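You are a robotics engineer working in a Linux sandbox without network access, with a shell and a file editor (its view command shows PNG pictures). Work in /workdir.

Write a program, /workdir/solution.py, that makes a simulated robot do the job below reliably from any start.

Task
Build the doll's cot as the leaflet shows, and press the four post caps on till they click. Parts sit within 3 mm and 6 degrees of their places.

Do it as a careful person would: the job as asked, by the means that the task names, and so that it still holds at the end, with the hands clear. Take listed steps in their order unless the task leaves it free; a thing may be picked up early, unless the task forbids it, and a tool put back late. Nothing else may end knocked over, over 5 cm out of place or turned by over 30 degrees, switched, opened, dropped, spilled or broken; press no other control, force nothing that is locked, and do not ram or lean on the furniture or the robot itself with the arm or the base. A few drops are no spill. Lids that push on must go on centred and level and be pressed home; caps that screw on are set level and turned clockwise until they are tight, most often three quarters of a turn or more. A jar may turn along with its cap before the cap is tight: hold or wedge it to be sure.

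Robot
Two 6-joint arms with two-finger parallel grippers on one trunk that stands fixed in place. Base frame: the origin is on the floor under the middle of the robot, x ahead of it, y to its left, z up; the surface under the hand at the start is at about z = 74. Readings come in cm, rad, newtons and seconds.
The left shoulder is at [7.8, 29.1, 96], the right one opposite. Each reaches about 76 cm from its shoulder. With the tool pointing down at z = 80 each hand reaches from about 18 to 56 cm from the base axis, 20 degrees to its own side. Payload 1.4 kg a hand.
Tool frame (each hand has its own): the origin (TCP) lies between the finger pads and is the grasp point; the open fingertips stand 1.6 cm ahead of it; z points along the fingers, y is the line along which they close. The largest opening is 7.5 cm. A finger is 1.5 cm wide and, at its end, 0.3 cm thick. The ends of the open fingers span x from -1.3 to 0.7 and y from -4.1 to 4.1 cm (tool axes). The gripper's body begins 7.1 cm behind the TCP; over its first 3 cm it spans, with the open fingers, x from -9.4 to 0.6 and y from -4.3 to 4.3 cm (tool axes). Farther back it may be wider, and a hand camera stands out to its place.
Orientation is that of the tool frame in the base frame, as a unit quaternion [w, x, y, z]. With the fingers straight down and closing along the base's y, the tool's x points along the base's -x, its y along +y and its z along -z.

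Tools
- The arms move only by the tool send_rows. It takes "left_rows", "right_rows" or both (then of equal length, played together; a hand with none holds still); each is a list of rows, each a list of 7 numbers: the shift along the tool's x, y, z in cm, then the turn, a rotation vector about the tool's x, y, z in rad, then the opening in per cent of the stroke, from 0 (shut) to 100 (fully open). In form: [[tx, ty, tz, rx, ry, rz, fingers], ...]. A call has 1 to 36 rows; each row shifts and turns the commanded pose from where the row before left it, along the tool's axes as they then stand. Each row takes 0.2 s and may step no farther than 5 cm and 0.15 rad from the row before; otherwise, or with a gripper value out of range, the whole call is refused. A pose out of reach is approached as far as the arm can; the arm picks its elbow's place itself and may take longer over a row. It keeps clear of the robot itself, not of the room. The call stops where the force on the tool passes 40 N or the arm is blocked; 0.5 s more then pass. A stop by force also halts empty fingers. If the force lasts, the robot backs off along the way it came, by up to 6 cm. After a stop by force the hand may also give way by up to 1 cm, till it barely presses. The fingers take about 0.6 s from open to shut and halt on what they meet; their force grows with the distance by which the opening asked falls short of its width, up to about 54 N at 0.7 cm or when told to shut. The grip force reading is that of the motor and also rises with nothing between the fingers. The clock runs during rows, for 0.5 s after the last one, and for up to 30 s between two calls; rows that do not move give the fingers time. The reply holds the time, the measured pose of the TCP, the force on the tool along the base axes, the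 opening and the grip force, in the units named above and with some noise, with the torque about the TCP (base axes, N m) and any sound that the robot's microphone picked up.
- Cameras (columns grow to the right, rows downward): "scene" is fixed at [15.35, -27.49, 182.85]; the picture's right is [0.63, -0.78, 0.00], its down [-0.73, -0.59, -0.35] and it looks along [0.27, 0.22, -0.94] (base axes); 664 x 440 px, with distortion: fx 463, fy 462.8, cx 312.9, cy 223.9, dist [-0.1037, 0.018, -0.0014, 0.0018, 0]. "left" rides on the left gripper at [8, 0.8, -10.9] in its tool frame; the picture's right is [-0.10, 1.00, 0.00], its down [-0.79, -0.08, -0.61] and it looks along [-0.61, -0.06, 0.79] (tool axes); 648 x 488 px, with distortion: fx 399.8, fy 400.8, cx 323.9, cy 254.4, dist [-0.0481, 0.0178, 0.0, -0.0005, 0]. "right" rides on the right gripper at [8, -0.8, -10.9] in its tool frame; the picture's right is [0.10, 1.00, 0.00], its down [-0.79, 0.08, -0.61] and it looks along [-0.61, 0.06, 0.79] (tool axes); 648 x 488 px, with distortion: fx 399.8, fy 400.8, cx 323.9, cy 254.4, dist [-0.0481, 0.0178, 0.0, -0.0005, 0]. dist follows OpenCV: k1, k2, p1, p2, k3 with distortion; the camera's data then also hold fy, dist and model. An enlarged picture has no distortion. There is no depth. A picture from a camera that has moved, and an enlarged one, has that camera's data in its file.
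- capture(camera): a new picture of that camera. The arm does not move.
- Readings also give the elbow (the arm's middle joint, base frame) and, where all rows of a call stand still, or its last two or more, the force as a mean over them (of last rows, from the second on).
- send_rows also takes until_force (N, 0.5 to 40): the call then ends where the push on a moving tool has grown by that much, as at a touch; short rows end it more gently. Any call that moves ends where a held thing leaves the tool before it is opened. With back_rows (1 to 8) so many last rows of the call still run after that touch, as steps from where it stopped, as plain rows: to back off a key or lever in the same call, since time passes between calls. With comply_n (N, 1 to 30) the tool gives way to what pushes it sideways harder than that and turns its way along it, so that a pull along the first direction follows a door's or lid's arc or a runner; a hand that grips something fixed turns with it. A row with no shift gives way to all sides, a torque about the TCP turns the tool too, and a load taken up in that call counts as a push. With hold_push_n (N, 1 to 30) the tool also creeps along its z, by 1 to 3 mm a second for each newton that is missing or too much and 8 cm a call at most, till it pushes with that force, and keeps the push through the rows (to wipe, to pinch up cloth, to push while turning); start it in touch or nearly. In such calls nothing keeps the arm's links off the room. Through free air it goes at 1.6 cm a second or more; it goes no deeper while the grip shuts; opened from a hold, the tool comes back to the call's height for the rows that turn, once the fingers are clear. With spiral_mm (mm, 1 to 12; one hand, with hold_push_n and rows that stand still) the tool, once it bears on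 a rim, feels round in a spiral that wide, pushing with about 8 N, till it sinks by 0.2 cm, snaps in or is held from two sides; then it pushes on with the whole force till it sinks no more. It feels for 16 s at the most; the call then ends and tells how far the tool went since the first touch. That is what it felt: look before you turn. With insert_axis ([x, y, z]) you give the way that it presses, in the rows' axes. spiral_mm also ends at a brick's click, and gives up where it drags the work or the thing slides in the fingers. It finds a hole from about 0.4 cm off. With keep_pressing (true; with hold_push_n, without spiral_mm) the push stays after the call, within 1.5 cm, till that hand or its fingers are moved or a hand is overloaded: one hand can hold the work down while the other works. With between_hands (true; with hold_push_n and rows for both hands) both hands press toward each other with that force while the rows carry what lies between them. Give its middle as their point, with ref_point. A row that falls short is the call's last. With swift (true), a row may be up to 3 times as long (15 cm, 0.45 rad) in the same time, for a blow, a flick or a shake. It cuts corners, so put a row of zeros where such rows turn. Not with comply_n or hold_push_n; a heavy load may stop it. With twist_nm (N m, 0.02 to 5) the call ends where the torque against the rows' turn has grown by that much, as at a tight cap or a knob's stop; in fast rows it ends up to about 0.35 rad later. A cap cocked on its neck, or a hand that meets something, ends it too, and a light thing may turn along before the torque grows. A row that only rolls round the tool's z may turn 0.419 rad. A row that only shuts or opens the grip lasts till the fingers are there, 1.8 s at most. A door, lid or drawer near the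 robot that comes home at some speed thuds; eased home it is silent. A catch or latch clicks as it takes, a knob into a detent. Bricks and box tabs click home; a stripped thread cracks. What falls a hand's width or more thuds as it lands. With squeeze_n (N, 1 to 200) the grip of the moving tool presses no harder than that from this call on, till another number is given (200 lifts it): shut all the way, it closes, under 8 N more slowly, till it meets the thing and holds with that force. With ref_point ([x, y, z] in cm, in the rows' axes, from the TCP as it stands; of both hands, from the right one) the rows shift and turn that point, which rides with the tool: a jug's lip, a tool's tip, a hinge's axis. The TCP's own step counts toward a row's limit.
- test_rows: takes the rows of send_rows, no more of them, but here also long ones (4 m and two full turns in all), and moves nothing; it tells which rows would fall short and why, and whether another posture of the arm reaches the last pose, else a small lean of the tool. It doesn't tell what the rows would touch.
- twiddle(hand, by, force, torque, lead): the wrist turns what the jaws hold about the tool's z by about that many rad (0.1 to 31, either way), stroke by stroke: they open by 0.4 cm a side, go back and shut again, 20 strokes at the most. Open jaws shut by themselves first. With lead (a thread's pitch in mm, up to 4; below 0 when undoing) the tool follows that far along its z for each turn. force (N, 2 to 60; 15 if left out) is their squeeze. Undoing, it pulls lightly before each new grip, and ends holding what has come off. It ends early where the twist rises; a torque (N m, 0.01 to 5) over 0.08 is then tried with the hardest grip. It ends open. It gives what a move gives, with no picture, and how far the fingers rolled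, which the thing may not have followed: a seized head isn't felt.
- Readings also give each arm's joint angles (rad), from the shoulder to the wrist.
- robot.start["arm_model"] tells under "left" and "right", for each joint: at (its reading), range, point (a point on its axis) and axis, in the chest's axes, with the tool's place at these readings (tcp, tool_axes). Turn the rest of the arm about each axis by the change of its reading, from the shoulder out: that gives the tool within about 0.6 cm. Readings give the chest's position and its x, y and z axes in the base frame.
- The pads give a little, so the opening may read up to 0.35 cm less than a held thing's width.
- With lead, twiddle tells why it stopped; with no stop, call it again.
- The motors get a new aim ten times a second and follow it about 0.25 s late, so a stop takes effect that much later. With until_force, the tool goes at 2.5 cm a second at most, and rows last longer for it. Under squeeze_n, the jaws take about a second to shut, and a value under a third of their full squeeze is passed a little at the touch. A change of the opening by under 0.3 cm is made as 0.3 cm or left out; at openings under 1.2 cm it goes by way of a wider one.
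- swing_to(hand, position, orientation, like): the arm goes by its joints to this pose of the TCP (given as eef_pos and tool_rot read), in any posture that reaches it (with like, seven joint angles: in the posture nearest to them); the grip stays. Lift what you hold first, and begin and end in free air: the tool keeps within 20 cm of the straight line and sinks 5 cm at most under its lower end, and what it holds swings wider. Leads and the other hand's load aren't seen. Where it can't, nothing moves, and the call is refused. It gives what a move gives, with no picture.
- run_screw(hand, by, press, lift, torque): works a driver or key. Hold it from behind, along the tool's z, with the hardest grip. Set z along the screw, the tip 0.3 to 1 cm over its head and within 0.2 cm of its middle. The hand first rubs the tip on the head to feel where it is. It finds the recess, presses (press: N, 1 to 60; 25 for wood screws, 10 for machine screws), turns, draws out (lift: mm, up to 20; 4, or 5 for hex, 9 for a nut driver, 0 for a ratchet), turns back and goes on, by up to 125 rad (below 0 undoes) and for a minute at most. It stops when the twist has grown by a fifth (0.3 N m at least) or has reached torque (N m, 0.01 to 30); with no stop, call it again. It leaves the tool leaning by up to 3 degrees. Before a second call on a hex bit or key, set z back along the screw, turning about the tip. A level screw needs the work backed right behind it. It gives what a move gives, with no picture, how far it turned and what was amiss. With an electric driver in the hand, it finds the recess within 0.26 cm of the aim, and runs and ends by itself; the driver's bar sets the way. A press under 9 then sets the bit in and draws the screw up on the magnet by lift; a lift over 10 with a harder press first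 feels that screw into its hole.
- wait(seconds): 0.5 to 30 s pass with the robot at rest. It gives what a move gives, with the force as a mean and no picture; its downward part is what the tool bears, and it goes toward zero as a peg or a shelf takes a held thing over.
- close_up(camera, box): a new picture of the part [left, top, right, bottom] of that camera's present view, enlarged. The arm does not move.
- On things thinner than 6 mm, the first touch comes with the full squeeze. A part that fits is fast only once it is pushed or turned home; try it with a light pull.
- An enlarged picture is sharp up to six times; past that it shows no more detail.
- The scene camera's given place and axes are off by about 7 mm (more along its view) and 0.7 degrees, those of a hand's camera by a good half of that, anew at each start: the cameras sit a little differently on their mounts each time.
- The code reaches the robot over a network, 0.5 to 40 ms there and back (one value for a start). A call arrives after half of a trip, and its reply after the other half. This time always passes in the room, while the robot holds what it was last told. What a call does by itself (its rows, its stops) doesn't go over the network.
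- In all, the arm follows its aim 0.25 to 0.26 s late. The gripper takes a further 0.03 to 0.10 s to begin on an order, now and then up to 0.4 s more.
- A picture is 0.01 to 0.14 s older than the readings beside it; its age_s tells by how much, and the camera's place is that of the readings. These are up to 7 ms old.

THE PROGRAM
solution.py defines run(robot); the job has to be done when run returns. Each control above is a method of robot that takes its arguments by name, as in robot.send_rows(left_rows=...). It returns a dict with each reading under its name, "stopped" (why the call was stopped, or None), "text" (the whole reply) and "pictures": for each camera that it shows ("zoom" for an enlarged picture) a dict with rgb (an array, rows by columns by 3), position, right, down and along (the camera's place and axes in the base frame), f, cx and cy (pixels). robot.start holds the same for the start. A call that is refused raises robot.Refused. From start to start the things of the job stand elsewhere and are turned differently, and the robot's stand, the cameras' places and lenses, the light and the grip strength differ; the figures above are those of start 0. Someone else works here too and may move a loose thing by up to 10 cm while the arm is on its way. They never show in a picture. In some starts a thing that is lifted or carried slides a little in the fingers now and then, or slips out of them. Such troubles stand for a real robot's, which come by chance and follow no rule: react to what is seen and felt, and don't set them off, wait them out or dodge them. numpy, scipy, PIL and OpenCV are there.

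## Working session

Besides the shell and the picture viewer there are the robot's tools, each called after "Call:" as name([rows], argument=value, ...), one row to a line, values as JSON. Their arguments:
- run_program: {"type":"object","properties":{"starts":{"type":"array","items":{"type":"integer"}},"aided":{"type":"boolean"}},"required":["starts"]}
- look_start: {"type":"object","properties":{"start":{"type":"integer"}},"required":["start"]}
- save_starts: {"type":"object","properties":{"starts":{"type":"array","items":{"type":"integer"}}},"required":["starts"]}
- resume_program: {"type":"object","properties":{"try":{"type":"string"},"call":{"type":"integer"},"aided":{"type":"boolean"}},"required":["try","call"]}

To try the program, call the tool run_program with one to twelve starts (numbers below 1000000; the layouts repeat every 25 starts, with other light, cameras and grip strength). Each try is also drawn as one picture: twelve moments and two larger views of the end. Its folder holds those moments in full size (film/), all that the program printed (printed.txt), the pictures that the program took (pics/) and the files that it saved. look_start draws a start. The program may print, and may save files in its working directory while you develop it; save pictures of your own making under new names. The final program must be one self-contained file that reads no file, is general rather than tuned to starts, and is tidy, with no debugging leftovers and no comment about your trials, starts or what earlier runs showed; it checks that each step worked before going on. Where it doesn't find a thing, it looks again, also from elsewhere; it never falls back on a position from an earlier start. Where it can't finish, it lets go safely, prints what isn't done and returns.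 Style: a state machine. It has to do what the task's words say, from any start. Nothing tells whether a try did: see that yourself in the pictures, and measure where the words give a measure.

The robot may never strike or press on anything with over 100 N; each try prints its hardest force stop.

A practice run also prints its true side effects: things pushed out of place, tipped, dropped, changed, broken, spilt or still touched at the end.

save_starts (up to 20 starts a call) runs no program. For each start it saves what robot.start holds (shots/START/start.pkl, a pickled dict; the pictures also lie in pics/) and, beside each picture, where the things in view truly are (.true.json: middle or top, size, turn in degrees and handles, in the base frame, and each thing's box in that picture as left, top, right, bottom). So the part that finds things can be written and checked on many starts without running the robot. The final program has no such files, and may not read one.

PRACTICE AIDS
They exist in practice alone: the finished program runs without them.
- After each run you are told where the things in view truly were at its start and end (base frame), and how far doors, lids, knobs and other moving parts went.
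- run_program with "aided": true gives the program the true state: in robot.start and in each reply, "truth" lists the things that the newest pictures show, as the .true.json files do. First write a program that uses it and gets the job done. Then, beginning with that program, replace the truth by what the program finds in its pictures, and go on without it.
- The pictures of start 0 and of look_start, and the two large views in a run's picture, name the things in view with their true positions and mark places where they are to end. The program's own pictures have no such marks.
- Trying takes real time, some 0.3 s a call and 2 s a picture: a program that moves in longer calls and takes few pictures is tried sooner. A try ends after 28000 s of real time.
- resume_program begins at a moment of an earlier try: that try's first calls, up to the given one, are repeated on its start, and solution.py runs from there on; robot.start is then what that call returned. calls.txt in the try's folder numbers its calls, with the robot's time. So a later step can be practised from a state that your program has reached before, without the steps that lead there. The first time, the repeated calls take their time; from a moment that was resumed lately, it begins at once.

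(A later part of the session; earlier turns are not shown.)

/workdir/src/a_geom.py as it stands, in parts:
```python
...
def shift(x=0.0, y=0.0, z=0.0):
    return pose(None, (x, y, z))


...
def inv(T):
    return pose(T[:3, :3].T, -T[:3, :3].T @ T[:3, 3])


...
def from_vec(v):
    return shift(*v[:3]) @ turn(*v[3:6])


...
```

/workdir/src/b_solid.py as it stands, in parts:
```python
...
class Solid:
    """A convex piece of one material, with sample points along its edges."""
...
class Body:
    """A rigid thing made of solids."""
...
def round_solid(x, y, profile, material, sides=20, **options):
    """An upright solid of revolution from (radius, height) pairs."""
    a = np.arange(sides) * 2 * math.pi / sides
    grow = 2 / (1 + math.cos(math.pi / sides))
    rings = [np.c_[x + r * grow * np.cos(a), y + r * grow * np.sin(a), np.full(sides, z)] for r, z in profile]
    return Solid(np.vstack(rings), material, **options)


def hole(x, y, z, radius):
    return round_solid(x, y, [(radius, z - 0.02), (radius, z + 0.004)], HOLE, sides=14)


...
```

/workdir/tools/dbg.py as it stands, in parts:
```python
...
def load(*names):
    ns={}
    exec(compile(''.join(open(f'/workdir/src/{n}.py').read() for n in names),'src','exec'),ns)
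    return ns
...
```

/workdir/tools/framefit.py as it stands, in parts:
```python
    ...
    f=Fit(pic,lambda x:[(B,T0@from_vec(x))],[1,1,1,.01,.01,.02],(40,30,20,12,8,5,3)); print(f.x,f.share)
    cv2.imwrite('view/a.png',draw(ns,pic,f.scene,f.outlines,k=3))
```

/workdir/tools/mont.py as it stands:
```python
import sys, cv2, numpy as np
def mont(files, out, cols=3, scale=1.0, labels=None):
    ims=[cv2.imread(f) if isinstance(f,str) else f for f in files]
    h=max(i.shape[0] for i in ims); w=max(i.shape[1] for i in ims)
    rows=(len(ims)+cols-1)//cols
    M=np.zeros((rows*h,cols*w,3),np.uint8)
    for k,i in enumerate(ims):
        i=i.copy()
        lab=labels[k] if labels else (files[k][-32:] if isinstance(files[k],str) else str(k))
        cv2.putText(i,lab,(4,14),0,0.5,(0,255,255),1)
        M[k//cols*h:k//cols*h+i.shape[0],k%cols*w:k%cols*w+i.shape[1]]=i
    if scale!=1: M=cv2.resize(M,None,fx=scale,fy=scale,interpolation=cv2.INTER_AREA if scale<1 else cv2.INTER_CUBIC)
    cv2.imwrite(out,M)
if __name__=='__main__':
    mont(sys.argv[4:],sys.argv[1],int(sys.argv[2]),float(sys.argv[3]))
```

```bash
cd /workdir && cat > src/c_parts.py <<'E'


# ---------------------------------------------------------------- the kit

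TABLE = 74.0
BOTH = (-1, 1)
POST_X, POST_Y, POST_TOP, PIN_TOP, RAIL_TOP = 11.9, 6.4, 13.5, 16.0, 5.0
HOLES_X = (-6.9, -2.3, 2.3, 6.9)
TENON = 1.2


def block(xs, ys, zs, rounding=0.0):
    """The room that a piece takes: its middle, its half sizes, and a radius round its upright edges."""
    spans = np.array([xs, ys, zs], float)
    return np.r_[spans.mean(1), abs(spans[:, 1] - spans[:, 0]) / 2, rounding]


def column(x, y, zs, radius):
    return block((x, x), (y, y), zs, radius)


class Kind:
    """A sort of thing: how it looks and the room it takes. Its origin is under its middle."""

    def __init__(self, name, material, solids, blocks, symmetry=math.pi):
        self.name, self.material, self.body, self.symmetry = name, material, Body(solids), symmetry
        self.blocks = np.array(blocks)
        self.half = abs(self.body.corners).max(0)[:2]
        self.height = self.body.corners[:, 2].max()


def frame_kind():
    solids, blocks = [], []
    for s in BOTH:
        side, end = ((-10.9, 10.9), (s * 5.3, s * 7.5), (3, RAIL_TOP)), ((s * 10.8, s * 13), (-5.4, 5.4), (3, RAIL_TOP))
        solids += [box(*side, WOOD), box(*end, WOOD), box((-10.9, 10.9), (s * 4.3, s * 5.3), (3, 3.8), WOOD)]
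        blocks += [block(*side), block(*end), block((-10.9, 10.9), (s * 4.3, s * 5.3), (3, 4.5))]
    for sx, sy in itertools.product(BOTH, BOTH):
        x, y, wide = sx * POST_X, sy * POST_Y, (sx * 10.8, sx * 13)
        solids += [box(wide, (sy * 5.3, sy * 7.5), (0, RAIL_TOP), WOOD),
                   box(wide, (sy * 5.83, sy * 7.5), (RAIL_TOP, POST_TOP), WOOD),
                   round_solid(x, y, [(0.4, POST_TOP), (0.4, PIN_TOP - 0.15), (0.25, PIN_TOP)], WOOD)]
        solids += [box((x + k * 0.37, x + k * 1.1), (sy * 5.3, sy * 5.83), (RAIL_TOP, POST_TOP), WOOD) for k in BOTH]
        solids += [box((sx * a, sx * b), (sy * 4.3, sy * 5.3), (3.8, 4.5), WOOD) for a, b in ((1.87, 4.93), (8.67, 10.8))]
        solids += [hole(sx * h, y, RAIL_TOP, 0.4) for h in HOLES_X[2:]]
        blocks += [block(wide, (sy * 5.3, sy * 7.5), (0, POST_TOP)), column(x, y, (POST_TOP, PIN_TOP), 0.4)]
    return Kind("frame", WOOD, solids, blocks)


def board_kind(name, material, side, top):
    def height(y):
        return top - (top - side) * (y / 5.75) ** 2

    outline = [(-5.75, 0), (5.75, 0)] + [(y, height(y)) for y in np.linspace(-5.75, 5.75, 13)]
    blocks = [block((-0.3, 0.3), (-y, y), (0, height(y - 1.0))) for y in (5.75, 4.4, 2.6)]
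    return Kind(name, material, [Solid([(0.3 * s, y, z) for s in BOTH for y, z in outline], material)], blocks)


def plain_kind(name, material, x, y, height, extra=()):
    spans = (-x, x), (-y, y), (0, height)
    return Kind(name, material, [box(*spans, material), *extra], [block(*spans)])


FRAME = frame_kind()
SLAT = plain_kind("slat", BLUE, 1.8, 5.2, 1.0)
RAIL = plain_kind("top rail", WOOD, 13.0, 1.1, 1.4, [hole(x, 0, 1.4, 0.42) for x in (-POST_X, *HOLES_X, POST_X)])
HEADBOARD = board_kind("headboard", PINK, 7.85, 10.8)
FOOTBOARD = board_kind("footboard", GREEN, 6.05, 7.85)
SPINDLE = Kind("spindle", WHITE,
               [round_solid(0, 0, profile, WHITE, pitch=0.2) for profile in
                ([(0.25, 0), (0.4, 0.15), (0.4, TENON)], [(0.62, TENON), (0.62, 9.65)], [(0.4, 9.65), (0.4, 10.55), (0.25, 10.7)])],
               [column(0, 0, (0, 10.7), 0.62)], symmetry=0.0)
CAP = Kind("post cap", YELLOW, [round_solid(0, 0, [(1.15, 0), (1.15, 1.52), (0.93, 2.09), (0.41, 2.4)], YELLOW, pitch=0.15)],
           [column(0, 0, (0, 2.4), 1.15)], symmetry=0.0)
STAND = plain_kind("spindle stand", BROWN, 4.69, 8.91, 2.5)
RACK = plain_kind("board rack", BROWN, 6.0, 4.0, 2.6)
STAND_PLACES = [shift(x, y, 1.3) for x in (-2.5, 2.5) for y in (-6.75, -2.25, 2.25, 6.75)]
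RACK_PLACES = {HEADBOARD: shift(-3.8, 0, 0.8), FOOTBOARD: shift(3.8, 0, 0.8)}

# ---------------------------------------------------------------- the hand

FULL_OPENING = 7.5
MOUNT = {"left": from_vec([7.99, 0.79, -11.12, -0.4964, -0.5474, 1.6022]),
         "right": from_vec([8.02, -0.81, -10.91, -0.5334, -0.4838, 1.416])}
# Sections of a finger: z, front x, back x, and outer and inner y from the pad's face.
FINGER_SECTIONS = np.array([(1.6, 0.45, -0.34, 0.22, 0.0), (1.5, 0.62, -0.75, 0.265, 0.0), (-1.04, 0.55, -2.82, 0.766, 0.056),
                            (-4.2, 0.62, -5.86, 2.01, 0.31), (-7.1, 0.62, -9.4, 2.4, 0.45)])


def finger_body(side):
    rings = [[(x, side * y, z) for x in (front, back) for y in (outer, inner)] for z, front, back, outer, inner in FINGER_SECTIONS]
    return [Solid(rings[i] + rings[i + 1], METAL, drawn=i < 3, pitch=0.12) for i in range(4)]


FINGERS = {side: Body(finger_body(side)) for side in BOTH}
PALM = Body([box((-9.4, 0.6), (-4.3, 4.3), (-10, -6.4), METAL, drawn=False)])


def hand_scene(mount, opening):
    """The fingers and the palm as their own camera sees them."""
    tool = inv(mount)
    return [(FINGERS[side], tool @ shift(y=side * opening / 2)) for side in BOTH] + [(PALM, tool)]
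E
python3 - <<'E'
import sys; sys.path.insert(0,'tools')
from dbg import *
ns=load('a_geom','b_solid','c_parts','d_pic'); globals().update(ns)
c=pickle.load(open('/tmp/cal.pkl','rb')); print(type(c), list(c)[:3] if isinstance(c,dict) else len(c))
k=list(c)[0] if isinstance(c,dict) else 0
print(type(c[k]), c[k][0] if isinstance(c[k],list) else c[k])
ims=[]
for run in ['008_start6','008_start24']:
    log=pickle.load(open(f'runs/{run}/log.pkl','rb'))
    idx=[i for i,e in enumerate(log) if e['tag']=='frame' and e['box'] is None]
    for i in idx[1::6]: im=log[i]['pic']['rgb'][:,:,::-1].copy(); cv2.putText(im,str(i),(5,50),0,1.2,(0,0,255),3); ims.append(im)
mont(ims,'view/a.png',6,0.4)
E
```

```text
<class 'dict'> ['008_start6', '008_start8', '008_start16']
<class 'tuple'> (array([[ -0.017,  -1.   ,   0.   ,  42.1  ],
       [  1.   ,  -0.017,   0.   , -14.1  ],
       [  0.   ,   0.   ,   1.   ,  74.   ],
       [  0.   ,   0.   ,   0.   ,   1.   ]]), [{'i': 7, 'hand': 'left', 'read': array([[  0.998,  -0.057,   0.016,  34.72 ],
       [ -0.006,  -0.365,  -0.931,  14.37 ],
       [  0.059,   0.929,  -0.365, 107.93 ],
       [  0.   ,   0.   ,   0.   ,   1.   ]]), 'T': array([[  0.002,  -0.999,   0.037,   6.169],
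       [ -0.371,   0.033,   0.928, -20.768],
       [ -0.929,  -0.016,  -0.37 ,  39.592],
       [  0.   ,   0.   ,   0.   ,   1.   ]]), 'share': 0.8878648233486943, 'n': 578, 'info': array([[  1860.769,   -979.855,  -1309.676,  14993.758,  16390.692,   3429.482],
       [  -979.855,   8535.938,  -1478.709, -57005.589,  -8789.256,  -3180.158],
       [ -1309.676,  -1478.709,   2194.039,    763.531,  -8322.226,  -6269.099],
       [ 14993.758, -57005.589,    763.531, 620512.279, 182085.489,  -8966.614],
       [ 16390.692,  -8789.256,  -8322.226, 182085.489, 447944.8  , 130924.163],
       [  3429.482,  -3180.158,  -6269.099,  -8966.614, 130924.163, 631731.806]]), 'r': {'stopped': None, 't': 22.7, 'left_eef_pos': [34.92, 1.84, 102.5], 'left_tool_rot': [0.199, 0.654, 0.707, -0.178], 'left_ft_force': [-6.8, 3.3, -3.7], 'left_moment': [0.02, -0.01, 0.08], 'left_opening': 0.0, 'left_finger_force': 44.0, 'left_joint angles': [0.689, 0.271, 0.0, 1.365, 1.105, 1.199, -0.726], 'left_elbow': [13.0, 24.2, 121.4], 'right_eef_pos': [13.99, -54.89, 99.96], 'right_tool_rot': [0.076, 0.564, 0.82, -0.056], 'right_ft_force': [1.9, -1.6, 1.5], 'right_moment': [0.02, 0.02, -0.03], 'right_opening': 7.5, 'right_finger_force': 0.0, 'right_joint angles': [-1.255, -0.045, 0.0, 1.777, 1.222, 1.566, -0.051], 'right_elbow': [6.2, -30.78, 122.39], "left joints allow a turn about the tool's z of": [1.222, -2.967], 'chest position': [-0.01, -0.01, 96.0], 'chest axes': [[1.0, 0.0, 0.0], [0.0, 1.0, 0.0], [0.0, 0.0, 1.0]]}, 'sc': 0.7358550429344177}, {'i': 8, 'hand': 'left', 'read': array([[  0.861,   0.277,   0.426,  22.05 ],
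       [  0.508,  -0.501,  -0.7  ,   2.68 ],
       [  0.019,   0.82 ,  -0.572, 105.72 ],
       [  0.   ,   0.   ,   0.   ,   1.   ]]), 'T': array([[  0.518,  -0.856,   0.006,   8.358],
       [ -0.498,  -0.295,   0.815, -10.898],
       [ -0.696,  -0.425,  -0.579,  38.826],
       [  0.   ,   0.   ,   0.   ,   1.   ]]), 'share': 0.7997159090909091, 'n': 563, 'info': array([[  8572.814,  -1904.536,  -1318.825,  14284.888,  66996.807,   3242.216],
       [ -1904.536,   6159.018,  -2902.894, -29834.524, -10020.467,    320.15 ],
       [ -1318.825,  -2902.894,   2842.955,   7286.614, -11346.835,  -3988.606],
       [ 14284.888, -29834.524,   7286.614, 304923.86 , 108036.72 ,  30961.244],
       [ 66996.807, -10020.467, -11346.835, 108036.72 , 855774.62 ,  71260.88 ],
       [  3242.216,    320.15 ,  -3988.606,  30961.244,  71260.88 , 675781.953]]), 'r': {'stopped': None, 't': 25.0, 'left_eef_pos': [27.78, -6.68, 97.53], 'left_tool_rot': [0.133, 0.448, 0.881, -0.072], 'left_ft_force': [-2.7, 6.2, -2.7], 'left_moment': [-0.08, 0.02, -0.05], 'left_opening': 0.0, 'left_finger_force': 43.5, 'left_joint angles': [1.033, 0.496, 0.0, 1.213, 1.129, 1.59, 0.089], 'left_elbow': [13.49, 17.5, 119.21], 'right_eef_pos': [13.99, -54.89, 99.96], 'right_tool_rot': [0.076, 0.564, 0.82, -0.056], 'right_ft_force': [0.2, -0.3, 0.3], 'right_moment': [-0.01, 0.06, -0.07], 'right_opening': 7.5, 'right_finger_force': 0.1, 'right_joint angles': [-1.255, -0.045, 0.0, 1.777, 1.222, 1.566, -0.051], 'right_elbow': [6.2, -30.78, 122.39], "left joints allow a turn about the tool's z of": [2.269, -1.92], 'chest position': [-0.01, -0.01, 96.0], 'chest axes': [[1.0, 0.0, 0.0], [0.0, 1.0, 0.0], [0.0, 0.0, 1.0]]}, 'sc': 0.5808451771736145}, {'i': 9, 'hand': 'left', 'read': array([[  0.994,   0.002,   0.113,  41.84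 ],
       [  0.101,  -0.466,  -0.879,  17.88 ],
       [  0.051,   0.885,  -0.463, 110.09 ],
       [  0.   ,   0.   ,   0.   ,   1.   ]]), 'T': array([[  0.11 ,  -0.993,   0.034,  -4.379],
       [ -0.467,  -0.021,   0.884, -16.711],
       [ -0.877,  -0.113,  -0.466,  45.111],
       [  0.   ,   0.   ,   0.   ,   1.   ]]), 'share': 0.748641304347826, 'n': 551, 'info': array([[   2393.487,      -8.93 ,   -1712.797,    -326.511,   24255.531,    -388.727],
       [     -8.93 ,    6994.386,     102.266,  -47965.397,     -41.977,   27468.599],
       [  -1712.797,     102.266,    1839.809,   -1087.544,  -16206.395,     598.73 ],
       [   -326.511,  -47965.397,   -1087.544,  504226.565,   -3576.561, -278164.325],
       [  24255.531,     -41.977,  -16206.395,   -3576.561,  518810.4  ,  -13328.443],
       [   -388.727,   27468.599,     598.73 , -278164.325,  -13328.443,  572782.783]]), 'r': {'stopped': None, 't': 27.6, 'left_eef_pos': [43.37, 6.09, 103.35], 'left_tool_rot': [0.169, 0.622, 0.753, -0.132], 'left_ft_force': [0.2, -0.2, 0.7], 'left_moment': [0.08, 0.0, 0.07], 'left_opening': 0.0, 'left_finger_force': 44.0, 'left_joint angles': [0.522, 0.586, 0.0, 0.843, 1.41, 1.257, -0.81], 'left_elbow': [20.4, 21.7, 118.0], 'right_eef_pos': [14.0, -54.88, 99.96], 'right_tool_rot': [0.076, 0.564, 0.82, -0.056], 'right_ft_force': [-0.6, -0.3, 1.0], 'right_moment': [-0.01, 0.01, -0.02], 'right_opening': 7.5, 'right_finger_force': 0.0, 'right_joint angles': [-1.255, -0.045, 0.0, 1.777, 1.222, 1.566, -0.051], 'right_elbow': [6.2, -30.78, 122.39], "left joints allow a turn about the tool's z of": [1.222, -2.967], 'chest position': [-0.01, -0.01, 96.0], 'chest axes': [[1.0, 0.0, 0.0], [0.0, 1.0, 0.0], [0.0, 0.0, 1.0]]}, 'sc': 0.6503844261169434}, {'i': 10, 'hand': 'left', 'read': array([[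  0.774,   0.401,   0.49 ,  35.96 ],
       [  0.633,  -0.499,  -0.591,  11.65 ],
       [  0.007,   0.768,  -0.641, 105.31 ],
       [  0.   ,   0.   ,   0.   ,   1.   ]]), 'T': array([[  0.643,  -0.766,  -0.01 , -11.626],
       [ -0.487,  -0.419,   0.767,  -8.563],
       [ -0.591,  -0.488,  -0.642,  38.414],
       [  0.   ,   0.   ,   0.   ,   1.   ]]), 'share': 0.9070735090152566, 'n': 654, 'info': array([[   3233.357,    -743.434,   -1845.636,    6164.59 ,   18248.782,    2398.175],
       [   -743.434,   14231.738,    -964.988,  -99271.395,   -7134.235,   13277.263],
       [  -1845.636,    -964.988,    2553.768,    1833.502,     -65.206,     857.895],
       [   6164.59 ,  -99271.395,    1833.502, 1018838.234,   93939.66 ,    7248.469],
       [  18248.782,   -7134.235,     -65.206,   93939.66 ,  329967.533,   78414.029],
       [   2398.175,   13277.263,     857.895,    7248.469,   78414.029, 1323137.102]]), 'r': {'stopped': None, 't': 29.6, 'left_eef_pos': [42.46, 3.79, 96.2], 'left_tool_rot': [0.097, 0.381, 0.918, -0.048], 'left_ft_force': [2.2, -0.9, 0.7], 'left_moment': [-0.01, 0.11, -0.09], 'left_opening': 0.0, 'left_finger_force': 44.3, 'left_joint angles': [0.621, 0.716, 0.0, 0.909, 1.306, 1.522, -0.161], 'left_elbow': [21.7, 18.8, 115.91], 'right_eef_pos': [13.98, -54.89, 99.96], 'right_tool_rot': [0.076, 0.564, 0.82, -0.056], 'right_ft_force': [0.6, -1.0, 1.0], 'right_moment': [0.03, 0.06, -0.05], 'right_opening': 7.5, 'right_finger_force': 0.0, 'right_joint angles': [-1.255, -0.045, 0.0, 1.777, 1.222, 1.566, -0.051], 'right_elbow': [6.2, -30.78, 122.39], "left joints allow a turn about the tool's z of": [1.92, -2.269], 'chest position': [-0.01, -0.01, 96.0], 'chest axes': [[1.0, 0.0, 0.0], [0.0, 1.0, 0.0], [0.0, 0.0, 1.0]]}, 'sc': 0.7482999563217163},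 {'i': 11, 'hand': 'left', 'read': array([[  0.623,   0.487,   0.612,  24.38 ],
       [  0.782,  -0.411,  -0.469,   8.71 ],
       [  0.023,   0.77 ,  -0.637, 112.43 ],
       [  0.   ,   0.   ,   0.   ,   1.   ]]), 'T': array([[  0.79 ,  -0.613,   0.009,  -7.403],
       [ -0.397,  -0.501,   0.769, -11.314],
       [ -0.467,  -0.611,  -0.639,  46.124],
       [  0.   ,   0.   ,   0.   ,   1.   ]]), 'share': 0.961892247043364, 'n': 732, 'info': array([[  4709.974,  -2009.979,  -1495.984,  16250.545,  37014.677,    -83.365],
       [ -2009.979,   7415.51 ,  -1990.255, -46783.801, -15683.684,  -9468.764],
       [ -1495.984,  -1990.255,   2207.674,   8536.44 ,  -8044.198,   -748.102],
       [ 16250.545, -46783.801,   8536.44 , 512435.618, 177030.285, 155394.899],
       [ 37014.677, -15683.684,  -8044.198, 177030.285, 589005.799,  90251.964],
       [   -83.365,  -9468.764,   -748.102, 155394.899,  90251.964, 746530.501]]), 'r': {'stopped': None, 't': 31.8, 'left_eef_pos': [32.54, 2.48, 103.38], 'left_tool_rot': [0.107, 0.282, 0.953, -0.031], 'left_ft_force': [-0.8, 2.0, -2.5], 'left_moment': [-0.12, -0.02, -0.08], 'left_opening': 0.0, 'left_finger_force': 44.0, 'left_joint angles': [0.801, 0.443, 0.0, 1.049, 1.433, 1.623, 0.22], 'left_elbow': [15.28, 20.41, 119.9], 'right_eef_pos': [13.98, -54.89, 99.96], 'right_tool_rot': [0.076, 0.564, 0.82, -0.056], 'right_ft_force': [-0.1, 0.1, 0.3], 'right_moment': [0.03, -0.01, -0.02], 'right_opening': 7.5, 'right_finger_force': 0.0, 'right_joint angles': [-1.255, -0.045, 0.0, 1.777, 1.222, 1.566, -0.051], 'right_elbow': [6.2, -30.7, 122.41], "left joints allow a turn about the tool's z of": [2.269, -1.92], 'chest position': [-0.01, -0.01, 96.0], 'chest axes': [[1.0, 0.0, 0.0], [0.0, 1.0, 0.0], [0.0, 0.0, 1.0]]}, 'sc': 0.7843561172485352},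 {'i': 12, 'hand': 'left', 'read': array([[  0.617,   0.461,   0.638,  24.13 ],
       [  0.787,  -0.386,  -0.482,   8.66 ],
       [  0.024,   0.799,  -0.601, 113.13 ],
       [  0.   ,   0.   ,   0.   ,   1.   ]]), 'T': array([[  0.792,  -0.61 ,   0.01 ,  -7.195],
       [ -0.373,  -0.472,   0.799, -13.956],
       [ -0.483,  -0.636,  -0.601,  46.142],
       [  0.   ,   0.   ,   0.   ,   1.   ]]), 'share': 0.9632063074901446, 'n': 733, 'info': array([[  4710.047,  -1992.001,  -1432.88 ,  16216.199,  36277.413,  -2965.771],
       [ -1992.001,   7421.163,  -2030.481, -46919.188, -15789.235,  -6107.545],
       [ -1432.88 ,  -2030.481,   2144.178,   8800.351,  -6478.588,   -482.024],
       [ 16216.199, -46919.188,   8800.351, 512693.524, 167751.943, 105241.031],
       [ 36277.413, -15789.235,  -6478.588, 167751.943, 563599.273,  56636.422],
       [ -2965.771,  -6107.545,   -482.024, 105241.031,  56636.422, 730158.222]]), 'r': {'stopped': None, 't': 33.8, 'left_eef_pos': [32.63, 2.21, 104.54], 'left_tool_rot': [0.129, 0.277, 0.951, -0.038], 'left_ft_force': [2.4, -3.2, 2.4], 'left_moment': [0.02, 0.02, -0.04], 'left_opening': 0.0, 'left_finger_force': 43.7, 'left_joint angles': [0.806, 0.417, 0.0, 1.038, 1.422, 1.632, 0.23], 'left_elbow': [14.8, 20.8, 120.1], 'right_eef_pos': [13.98, -54.89, 99.96], 'right_tool_rot': [0.076, 0.564, 0.82, -0.056], 'right_ft_force': [1.7, -0.9, 1.3], 'right_moment': [0.0, 0.02, -0.02], 'right_opening': 7.5, 'right_finger_force': 0.0, 'right_joint angles': [-1.255, -0.045, 0.0, 1.777, 1.222, 1.566, -0.051], 'right_elbow': [6.2, -30.7, 122.41], "left joints allow a turn about the tool's z of": [2.269, -1.92], 'chest position': [-0.01, -0.01, 96.0], 'chest axes': [[1.0, 0.0, 0.0], [0.0, 1.0, 0.0], [0.0, 0.0, 1.0]]}, 'sc': 0.7832968831062317},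 {'i': 13, 'hand': 'left', 'read': array([[  0.616,   0.494,   0.614,  24.51 ],
       [  0.788,  -0.403,  -0.466,   8.6  ],
       [  0.017,   0.771,  -0.637, 112.37 ],
       [  0.   ,   0.   ,   0.   ,   1.   ]]), 'T': array([[  0.796,  -0.606,   0.003,  -7.41 ],
       [ -0.39 ,  -0.508,   0.768, -11.37 ],
       [ -0.464,  -0.612,  -0.64 ,  45.978],
       [  0.   ,   0.   ,   0.   ,   1.   ]]), 'share': 0.9631578947368421, 'n': 732, 'info': array([[  4763.275,  -1975.674,  -1552.47 ,  16496.945,  37011.342,    -11.628],
       [ -1975.674,   7458.165,  -2011.179, -47807.789, -16045.887,  -9442.537],
       [ -1552.47 ,  -2011.179,   2283.044,   8807.551,  -7207.094,   -658.357],
       [ 16496.945, -47807.789,   8807.551, 532691.501, 182029.055, 151081.129],
       [ 37011.342, -16045.887,  -7207.094, 182029.055, 592484.39 ,  87383.687],
       [   -11.628,  -9442.537,   -658.357, 151081.129,  87383.687, 747805.379]]), 'r': {'stopped': None, 't': 35.9, 'left_eef_pos': [32.69, 2.4, 103.31], 'left_tool_rot': [0.107, 0.277, 0.954, -0.033], 'left_ft_force': [-1.0, 2.1, -3.4], 'left_moment': [-0.02, 0.03, -0.06], 'left_opening': 0.0, 'left_finger_force': 43.6, 'left_joint angles': [0.798, 0.449, 0.0, 1.044, 1.433, 1.618, 0.225], 'left_elbow': [15.39, 20.4, 119.81], 'right_eef_pos': [13.94, -54.91, 99.94], 'right_tool_rot': [0.076, 0.564, 0.82, -0.056], 'right_ft_force': [1.2, -0.4, -0.2], 'right_moment': [0.01, 0.0, -0.05], 'right_opening': 7.5, 'right_finger_force': 0.0, 'right_joint angles': [-1.257, -0.045, 0.0, 1.777, 1.222, 1.566, -0.051], 'right_elbow': [6.2, -30.7, 122.41], "left joints allow a turn about the tool's z of": [2.269, -1.745], 'chest position': [-0.01, -0.01, 96.0], 'chest axes': [[1.0, 0.0, 0.0], [0.0, 1.0, 0.0], [0.0, 0.0, 1.0]]}, 'sc': 0.7832174301147461},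 {'i': 14, 'hand': 'left', 'read': array([[  0.542,   0.475,   0.693,  21.4  ],
       [  0.84 ,  -0.328,  -0.432,   7.66 ],
       [  0.022,   0.817,  -0.577, 105.15 ],
       [  0.   ,   0.   ,   0.   ,   1.   ]]), 'T': array([[ 0.846, -0.533,  0.007, -7.646],
       [-0.314, -0.488,  0.814, -8.024],
       [-0.43 , -0.691, -0.581, 41.922],
       [ 0.   ,  0.   ,  0.   ,  1.   ]]), 'share': 0.87716955941255, 'n': 657, 'info': array([[  5084.965,  -2323.747,  -1604.452,  17701.937,  37890.7  ,   -592.805],
       [ -2323.747,   6432.415,  -2241.239, -42549.701, -17667.898, -11319.847],
       [ -1604.452,  -2241.239,   3293.396,   9747.637,  -6168.177,   -228.546],
       [ 17701.937, -42549.701,   9747.637, 493095.808, 199544.931, 191493.968],
       [ 37890.7  , -17667.898,  -6168.177, 199544.931, 644394.816, 115759.241],
       [  -592.805, -11319.847,   -228.546, 191493.968, 115759.241, 709769.119]]), 'r': {'stopped': None, 't': 37.6, 'left_eef_pos': [30.64, 1.89, 96.9], 'left_tool_rot': [0.144, 0.234, 0.961, -0.038], 'left_ft_force': [4.0, -3.5, 2.5], 'left_moment': [0.04, 0.05, -0.05], 'left_opening': 0.0, 'left_finger_force': 44.1, 'left_joint angles': [0.855, 0.284, 0.0, 1.531, 1.044, 1.674, 0.363], 'left_elbow': [12.2, 22.91, 121.31], 'right_eef_pos': [13.95, -54.9, 99.94], 'right_tool_rot': [0.076, 0.564, 0.82, -0.056], 'right_ft_force': [1.3, -0.1, 0.6], 'right_moment': [0.04, 0.02, 0.0], 'right_opening': 7.5, 'right_finger_force': 0.1, 'right_joint angles': [-1.255, -0.045, 0.0, 1.777, 1.222, 1.566, -0.051], 'right_elbow': [6.2, -30.7, 122.41], "left joints allow a turn about the tool's z of": [2.443, -1.745], 'chest position': [-0.01, -0.01, 96.0], 'chest axes': [[1.0, 0.0, 0.0], [0.0, 1.0, 0.0], [0.0, 0.0, 1.0]]}, 'sc': 0.7562428116798401}, {'i': 15, 'hand':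 'left', 'read': array([[  0.591,   0.356,   0.724,  19.5  ],
       [  0.806,  -0.294,  -0.513,  -2.69 ],
       [  0.031,   0.887,  -0.461, 108.57 ],
       [  0.   ,   0.   ,   0.   ,   1.   ]]), 'T': array([[  0.81 ,  -0.586,   0.016,   3.564],
< truncated lines 97-709 >
...1.223, 1.126, -1.105], 'right_elbow': [2.9, -30.41, 121.89], "right joints allow a turn about the tool's z of": [3.491, -0.873], 'chest position': [-0.01, -0.01, 96.0], 'chest axes': [[1.0, 0.0, 0.0], [0.0, 1.0, 0.0], [0.0, 0.0, 1.0]]}, 'sc': 0.6472241282463074}, {'i': 89, 'hand': 'right', 'read': array([[ -0.912,   0.307,   0.272,  30.51 ],
       [  0.41 ,   0.714,   0.568, -22.53 ],
       [ -0.019,   0.629,  -0.777, 107.18 ],
       [  0.   ,   0.   ,   0.   ,   1.   ]]), 'T': array([[  0.495,   0.869,  -0.005,  -6.777],
       [  0.669,  -0.377,   0.641, -10.61 ],
       [  0.555,  -0.32 ,  -0.768,  33.994],
       [  0.   ,   0.   ,   0.   ,   1.   ]]), 'share': 0.8321678321678322, 'n': 595, 'info': array([[   7867.055,     889.587,     822.28 ,   -4823.543,   33686.87 ,   31904.202],
       [    889.587,   12185.734,   -3514.722,  -49229.853,    3466.399,   20353.799],
       [    822.28 ,   -3514.722,    2524.777,    5582.143,    2432.769,    2030.047],
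       [  -4823.543,  -49229.853,    5582.143,  387836.008,  -63926.976, -247464.423],
       [  33686.87 ,    3466.399,    2432.769,  -63926.976,  298468.027,  352359.815],
       [  31904.202,   20353.799,    2030.047, -247464.423,  352359.815,  936112.573]]), 'r': {'stopped': None, 't': 198.8, 'left_eef_pos': [13.97, 54.74, 100.28], 'left_tool_rot': [0.078, -0.563, 0.82, 0.06], 'left_ft_force': [0.4, 0.5, 0.8], 'left_moment': [-0.03, 0.05, 0.01], 'left_opening': 0.0, 'left_finger_force': 43.8, 'left_joint angles': [-1.25, -0.058, 0.0, 1.775, 1.227, 1.571, -0.047], 'left_elbow': [6.2, 30.49, 122.38], 'right_eef_pos': [34.1, -14.97, 96.45], 'right_tool_rot': [0.015, -0.503, 0.864, -0.002], 'right_ft_force': [0.5, 0.3, 0.3], 'right_moment': [0.01, 0.04, 0.04], 'right_opening': 0.0, 'right_finger_force': 44.0, 'right_joint angles': [0.559, 0.298, 0.0, 1.539, 1.274, 1.576, -0.494], 'right_elbow': [14.3, -24.78, 121.2], "right joints allow a turn about the tool's z of": [2.618, -1.571], 'chest position': [-0.01, -0.01, 96.0], 'chest axes': [[1.0, 0.0, 0.0], [0.0, 1.0, 0.0], [0.0, 0.0, 1.0]]}, 'sc': 0.5616933107376099}, {'i': 90, 'hand': 'right', 'read': array([[ -0.826,   0.318,   0.465,  22.58 ],
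       [  0.562,   0.513,   0.649, -29.73 ],
       [ -0.032,   0.798,  -0.602, 103.99 ],
       [  0.   ,   0.   ,   0.   ,   1.   ]]), 'T': array([[ 0.634,  0.773, -0.006, -6.392],
       [ 0.462, -0.373,  0.805, -9.233],
       [ 0.62 , -0.513, -0.593, 37.724],
       [ 0.   ,  0.   ,  0.   ,  1.   ]]), 'share': 0.7408412483039348, 'n': 546, 'info': array([[   8634.463,    1767.548,    1114.488,  -11380.336,   66277.545,   -1434.645],
       [   1767.548,    5904.307,   -3117.463,  -27826.208,    7016.836,    -815.914],
       [   1114.488,   -3117.463,    3521.012,    7948.929,   13934.454,    4686.609],
       [ -11380.336,  -27826.208,    7948.929,  307871.453, -122989.633,  -76297.77 ],
       [  66277.545,    7016.836,   13934.454, -122989.633,  918347.357,  153060.765],
       [  -1434.645,    -815.914,    4686.609,  -76297.77 ,  153060.765,  652450.902]]), 'r': {'stopped': None, 't': 200.7, 'left_eef_pos': [13.99, 54.74, 100.28], 'left_tool_rot': [0.078, -0.563, 0.821, 0.06], 'left_ft_force': [-0.8, 1.1, 0.4], 'left_moment': [-0.02, 0.03, 0.06], 'left_opening': 0.0, 'left_finger_force': 43.2, 'left_joint angles': [-1.25, -0.058, 0.0, 1.775, 1.227, 1.571, -0.047], 'left_elbow': [6.2, 30.49, 122.38], 'right_eef_pos': [28.8, -20.97, 95.61], 'right_tool_rot': [0.122, -0.423, 0.896, 0.053], 'right_ft_force': [1.7, 2.2, 0.6], 'right_moment': [-0.06, 0.04, -0.05], 'right_opening': 0.0, 'right_finger_force': 43.7, 'right_joint angles': [0.379, -0.175, 0.0, 2.065, 1.011, 1.45, -0.489], 'right_elbow': [3.59, -30.88, 121.99], "right joints allow a turn about the tool's z of": [2.793, -1.571], 'chest position': [-0.01, -0.01, 96.0], 'chest axes': [[1.0, 0.0, 0.0], [0.0, 1.0, 0.0], [0.0, 0.0, 1.0]]}, 'sc': 0.43013980984687805}, {'i': 91, 'hand': 'right', 'read': array([[ -0.499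,   0.309,   0.81 ,  19.21 ],
       [  0.866,   0.218,   0.45 , -40.41 ],
       [ -0.037,   0.926,  -0.377, 103.91 ],
       [  0.   ,   0.   ,   0.   ,   1.   ]]), 'T': array([[  0.904,   0.428,   0.006,  12.439],
       [  0.149,  -0.327,   0.933, -15.962],
       [  0.401,  -0.843,  -0.359,  41.178],
       [  0.   ,   0.   ,   0.   ,   1.   ]]), 'share': 0.8746518105849582, 'n': 628, 'info': array([[  3905.499,   2147.967,   1416.073, -15099.15 ,  28275.125,  -3752.016],
       [  2147.967,   6206.735,  -2669.737, -43932.482,  12368.152,   2142.658],
       [  1416.073,  -2669.737,   3839.572,  15941.39 ,   8842.34 ,   2815.751],
       [-15099.15 , -43932.482,  15941.39 , 527554.326, -98490.936, -63409.498],
       [ 28275.125,  12368.152,   8842.34 , -98490.936, 552339.399,  85377.507],
       [ -3752.016,   2142.658,   2815.751, -63409.498,  85377.507, 619212.586]]), 'r': {'stopped': None, 't': 202.6, 'left_eef_pos': [13.99, 54.73, 100.28], 'left_tool_rot': [0.078, -0.563, 0.821, 0.06], 'left_ft_force': [0.4, 1.0, -0.7], 'left_moment': [0.0, 0.04, 0.05], 'left_opening': 0.0, 'left_finger_force': 43.7, 'left_joint angles': [-1.25, -0.058, 0.0, 1.775, 1.227, 1.571, -0.047], 'left_elbow': [6.2, 30.49, 122.38], 'right_eef_pos': [30.09, -34.24, 98.51], 'right_tool_rot': [0.253, -0.209, 0.943, 0.063], 'right_ft_force': [0.5, 1.2, 0.6], 'right_moment': [0.03, 0.0, -0.09], 'right_opening': 0.0, 'right_finger_force': 44.1, 'right_joint angles': [-0.307, -0.349, 0.0, 2.115, 0.977, 1.213, -0.672], 'right_elbow': [-0.7, -27.91, 120.79], "right joints allow a turn about the tool's z of": [2.967, -1.396], 'chest position': [-0.01, -0.01, 96.0], 'chest axes': [[1.0, 0.0, 0.0], [0.0, 1.0, 0.0], [0.0, 0.0, 1.0]]}, 'sc': 0.6357347965240479}, {'i': 92, 'hand': 'right', 'read': array([[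 -0.225,   0.734,   0.64 ,  24.   ],
       [  0.974,   0.171,   0.146, -28.66 ],
       [ -0.002,   0.657,  -0.754, 111.5  ],
       [  0.   ,   0.   ,   0.   ,   1.   ]]), 'T': array([[ 0.991,  0.129,  0.023, 10.33 ],
       [ 0.081, -0.744,  0.664, -9.571],
       [ 0.102, -0.656, -0.748, 41.75 ],
       [ 0.   ,  0.   ,  0.   ,  1.   ]]), 'share': 0.8471428571428572, 'n': 593, 'info': array([[   4100.5  ,    1358.656,     969.328,   -9891.606,   27680.041,    6651.996],
       [   1358.656,    7192.284,   -2555.178,  -36880.991,   10555.778,   16288.45 ],
       [    969.328,   -2555.178,    2047.589,    8686.416,     701.54 ,    -340.931],
       [  -9891.606,  -36880.991,    8686.416,  330335.862,  -91197.869, -169319.014],
       [  27680.041,   10555.778,     701.54 ,  -91197.869,  416712.201,  155424.085],
       [   6651.996,   16288.45 ,    -340.931, -169319.014,  155424.085,  612291.429]]), 'r': {'stopped': None, 't': 204.7, 'left_eef_pos': [13.97, 54.74, 100.28], 'left_tool_rot': [0.078, -0.563, 0.821, 0.06], 'left_ft_force': [0.1, 0.5, -0.3], 'left_moment': [0.0, 0.06, 0.07], 'left_opening': 0.0, 'left_finger_force': 43.7, 'left_joint angles': [-1.25, -0.058, 0.0, 1.775, 1.227, 1.571, -0.047], 'left_elbow': [6.2, 30.49, 122.38], 'right_eef_pos': [32.49, -26.62, 101.09], 'right_tool_rot': [0.029, -0.065, 0.997, 0.004], 'right_ft_force': [-2.4, -1.5, -2.0], 'right_moment': [0.08, -0.05, 0.08], 'right_opening': 0.0, 'right_finger_force': 43.9, 'right_joint angles': [0.126, 0.099, 0.0, 1.59, 1.393, 1.567, -0.005], 'right_elbow': [10.61, -29.41, 122.31], "right joints allow a turn about the tool's z of": [2.094, -2.094], 'chest position': [-0.01, -0.01, 96.0], 'chest axes': [[1.0, 0.0, 0.0], [0.0, 1.0, 0.0], [0.0, 0.0, 1.0]]}, 'sc': 0.6488220691680908}, {'i': 93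, 'hand': 'right', 'read': array([[ -0.138,   0.702,   0.699,  24.32 ],
       [  0.99 ,   0.108,   0.087, -20.62 ],
       [ -0.014,   0.704,  -0.71 , 111.37 ],
       [  0.   ,   0.   ,   0.   ,   1.   ]]), 'T': array([[  0.999,   0.042,   0.015,   4.304],
       [  0.019,  -0.71 ,   0.704, -13.053],
       [  0.041,  -0.703,  -0.71 ,  39.657],
       [  0.   ,   0.   ,   0.   ,   1.   ]]), 'share': 0.9295958279009127, 'n': 713, 'info': array([[   8512.648,     616.84 ,     698.519,   -4775.594,   55442.822,   29398.052],
       [    616.84 ,   10164.088,   -3365.345,  -62880.169,    5031.681,   19825.121],
       [    698.519,   -3365.345,    2638.518,   15635.547,    -740.092,     536.021],
       [  -4775.594,  -62880.169,   15635.547,  647676.076,  -62281.109, -203005.248],
       [  55442.822,    5031.681,    -740.092,  -62281.109,  686346.858,  458514.383],
       [  29398.052,   19825.121,     536.021, -203005.248,  458514.383,  843726.063]]), 'r': {'stopped': None, 't': 206.0, 'left_eef_pos': [13.98, 54.74, 100.28], 'left_tool_rot': [0.078, -0.563, 0.821, 0.06], 'left_ft_force': [-0.3, 0.5, -0.1], 'left_moment': [-0.05, 0.07, 0.02], 'left_opening': 0.0, 'left_finger_force': 43.6, 'left_joint angles': [-1.25, -0.058, 0.0, 1.775, 1.227, 1.571, -0.047], 'left_elbow': [6.2, 30.49, 122.38], 'right_eef_pos': [33.58, -19.37, 101.54], 'right_tool_rot': [0.062, -0.022, 0.998, 0.001], 'right_ft_force': [-3.9, -2.4, -3.1], 'right_moment': [0.04, 0.03, 0.09], 'right_opening': 0.0, 'right_finger_force': 43.3, 'right_joint angles': [0.346, 0.152, 0.0, 1.508, 1.365, 1.609, 0.3], 'right_elbow': [11.59, -28.01, 122.11], "right joints allow a turn about the tool's z of": [1.745, -2.443], 'chest position': [-0.01, -0.01, 96.0], 'chest axes': [[1.0, 0.0, 0.0], [0.0, 1.0, 0.0], [0.0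, 0.0, 1.0]]}, 'sc': 0.7390667796134949}, {'i': 94, 'hand': 'right', 'read': array([[ -0.129,   0.669,   0.732,  24.27 ],
       [  0.992,   0.092,   0.09 , -20.29 ],
       [ -0.007,   0.737,  -0.676, 111.86 ],
       [  0.   ,   0.   ,   0.   ,   1.   ]]), 'T': array([[  0.999,   0.038,   0.022,   3.674],
       [  0.009,  -0.675,   0.737, -15.354],
       [  0.043,  -0.736,  -0.675,  39.313],
       [  0.   ,   0.   ,   0.   ,   1.   ]]), 'share': 0.9255874673629243, 'n': 709, 'info': array([[   8329.082,     668.079,     599.607,   -3833.001,   52918.387,   26139.361],
       [    668.079,   10171.049,   -3328.337,  -62144.268,    3927.607,   17953.364],
       [    599.607,   -3328.337,    2526.553,   15673.633,    -284.173,     516.057],
       [  -3833.001,  -62144.268,   15673.633,  632120.384,  -28548.724, -161872.747],
       [  52918.387,    3927.607,    -284.173,  -28548.724,  643602.562,  419590.466],
       [  26139.361,   17953.364,     516.057, -161872.747,  419590.466,  815495.144]]), 'r': {'stopped': None, 't': 207.9, 'left_eef_pos': [13.98, 54.74, 100.28], 'left_tool_rot': [0.078, -0.563, 0.821, 0.06], 'left_ft_force': [0.1, 0.6, 0.2], 'left_moment': [0.04, 0.05, 0.06], 'left_opening': 0.0, 'left_finger_force': 43.7, 'left_joint angles': [-1.25, -0.058, 0.0, 1.775, 1.227, 1.571, -0.047], 'left_elbow': [6.2, 30.49, 122.38], 'right_eef_pos': [34.0, -18.99, 102.45], 'right_tool_rot': [0.085, -0.017, 0.996, 0.007], 'right_ft_force': [-1.6, -0.2, -1.2], 'right_moment': [-0.07, -0.05, -0.02], 'right_opening': 0.0, 'right_finger_force': 44.2, 'right_joint angles': [0.353, 0.133, 0.0, 1.491, 1.354, 1.614, 0.316], 'right_elbow': [11.12, -28.09, 122.22], "right joints allow a turn about the tool's z of": [1.745, -2.443], 'chest position': [-0.01, -0.01, 96.0], 'chest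 axes': [[1.0, 0.0, -0.0001], [0.0, 1.0, 0.0], [0.0001, 0.0, 1.0]]}, 'sc': 0.741489589214325}, {'i': 95, 'hand': 'right', 'read': array([[ -0.139,   0.708,   0.692,  24.33 ],
       [  0.99 ,   0.104,   0.092, -20.62 ],
       [ -0.007,   0.698,  -0.716, 111.36 ],
       [  0.   ,   0.   ,   0.   ,   1.   ]]), 'T': array([[  0.999,   0.043,   0.021,   4.057],
       [  0.016,  -0.717,   0.697, -12.686],
       [  0.045,  -0.695,  -0.717,  39.776],
       [  0.   ,   0.   ,   0.   ,   1.   ]]), 'share': 0.9322033898305084, 'n': 715, 'info': array([[   8494.679,     616.717,     738.698,   -4354.285,   55758.154,   29302.074],
       [    616.717,    9707.756,   -3253.561,  -58109.964,    5290.628,   20124.108],
       [    738.698,   -3253.561,    2616.893,   13886.233,   -1029.151,    -135.11 ],
       [  -4354.285,  -58109.964,   13886.233,  585195.557,  -55758.366, -198230.45 ],
       [  55758.154,    5290.628,   -1029.151,  -55758.366,  691426.884,  453493.402],
       [  29302.074,   20124.108,    -135.11 , -198230.45 ,  453493.402,  825471.095]]), 'r': {'stopped': None, 't': 210.0, 'left_eef_pos': [13.98, 54.74, 100.28], 'left_tool_rot': [0.078, -0.563, 0.821, 0.06], 'left_ft_force': [0.5, 1.0, 0.1], 'left_moment': [-0.02, 0.02, 0.08], 'left_opening': 0.0, 'left_finger_force': 43.9, 'left_joint angles': [-1.25, -0.058, 0.0, 1.775, 1.227, 1.571, -0.047], 'left_elbow': [6.2, 30.49, 122.38], 'right_eef_pos': [33.51, -19.32, 101.45], 'right_tool_rot': [0.058, -0.022, 0.998, 0.003], 'right_ft_force': [0.5, 0.2, -0.8], 'right_moment': [0.01, 0.06, 0.04], 'right_opening': 0.0, 'right_finger_force': 43.7, 'right_joint angles': [0.344, 0.155, 0.0, 1.508, 1.368, 1.6, 0.298], 'right_elbow': [11.7, -28.01, 122.1], "right joints allow a turn about the tool's z of": [1.745, -2.443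], 'chest position': [-0.01, -0.01, 96.0], 'chest axes': [[1.0, 0.0, 0.0], [0.0, 1.0, 0.0], [0.0, 0.0, 1.0]]}, 'sc': 0.7181763052940369}, {'i': 96, 'hand': 'right', 'read': array([[ -0.12 ,   0.626,   0.77 ,  10.36 ],
       [  0.993,   0.084,   0.086,  -0.43 ],
       [ -0.011,   0.775,  -0.632, 110.38 ],
       [  0.   ,   0.   ,   0.   ,   1.   ]]), 'T': array([[  1.   ,   0.026,   0.014, -16.318],
       [  0.007,  -0.647,   0.763,  -7.199],
       [  0.029,  -0.762,  -0.647,  47.368],
       [  0.   ,   0.   ,   0.   ,   1.   ]]), 'share': 0.8447368421052631, 'n': 642, 'info': array([[  4280.745,  -1363.6  ,   -739.198,  11159.714,  24943.244,   7817.09 ],
       [ -1363.6  ,   3910.5  ,  -2562.017, -24665.929, -11186.11 , -10064.812],
       [  -739.198,  -2562.017,   3044.241,  11624.423,   1481.74 ,   -239.984],
       [ 11159.714, -24665.929,  11624.423, 299610.574,  83762.73 ,  99743.428],
       [ 24943.244, -11186.11 ,   1481.74 ,  83762.73 , 402951.621, 195131.895],
       [  7817.09 , -10064.812,   -239.984,  99743.428, 195131.895, 392561.041]]), 'r': {'stopped': None, 't': 213.4, 'left_eef_pos': [13.98, 54.74, 100.29], 'left_tool_rot': [0.078, -0.563, 0.821, 0.06], 'left_ft_force': [-0.2, 1.1, 1.0], 'left_moment': [-0.06, 0.05, 0.05], 'left_opening': 0.0, 'left_finger_force': 43.9, 'left_joint angles': [-1.25, -0.058, 0.0, 1.775, 1.227, 1.571, -0.049], 'left_elbow': [6.2, 30.49, 122.38], 'right_eef_pos': [20.63, 0.81, 101.6], 'right_tool_rot': [0.114, -0.013, 0.993, 0.008], 'right_ft_force': [-0.6, -5.9, -4.3], 'right_moment': [0.08, 0.01, 0.05], 'right_opening': 0.0, 'right_finger_force': 43.6, 'right_joint angles': [1.112, 0.248, 0.0, 1.382, 1.393, 1.768, 1.073], 'right_elbow': [9.79, -22.4, 121.6], "right joints allow a turn about the tool's z of": [0.873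, -3.316], 'chest position': [-0.01, -0.01, 96.0], 'chest axes': [[1.0, 0.0, 0.0], [0.0, 1.0, 0.0], [0.0, 0.0, 1.0]]}, 'sc': 0.4960339665412903}])
```

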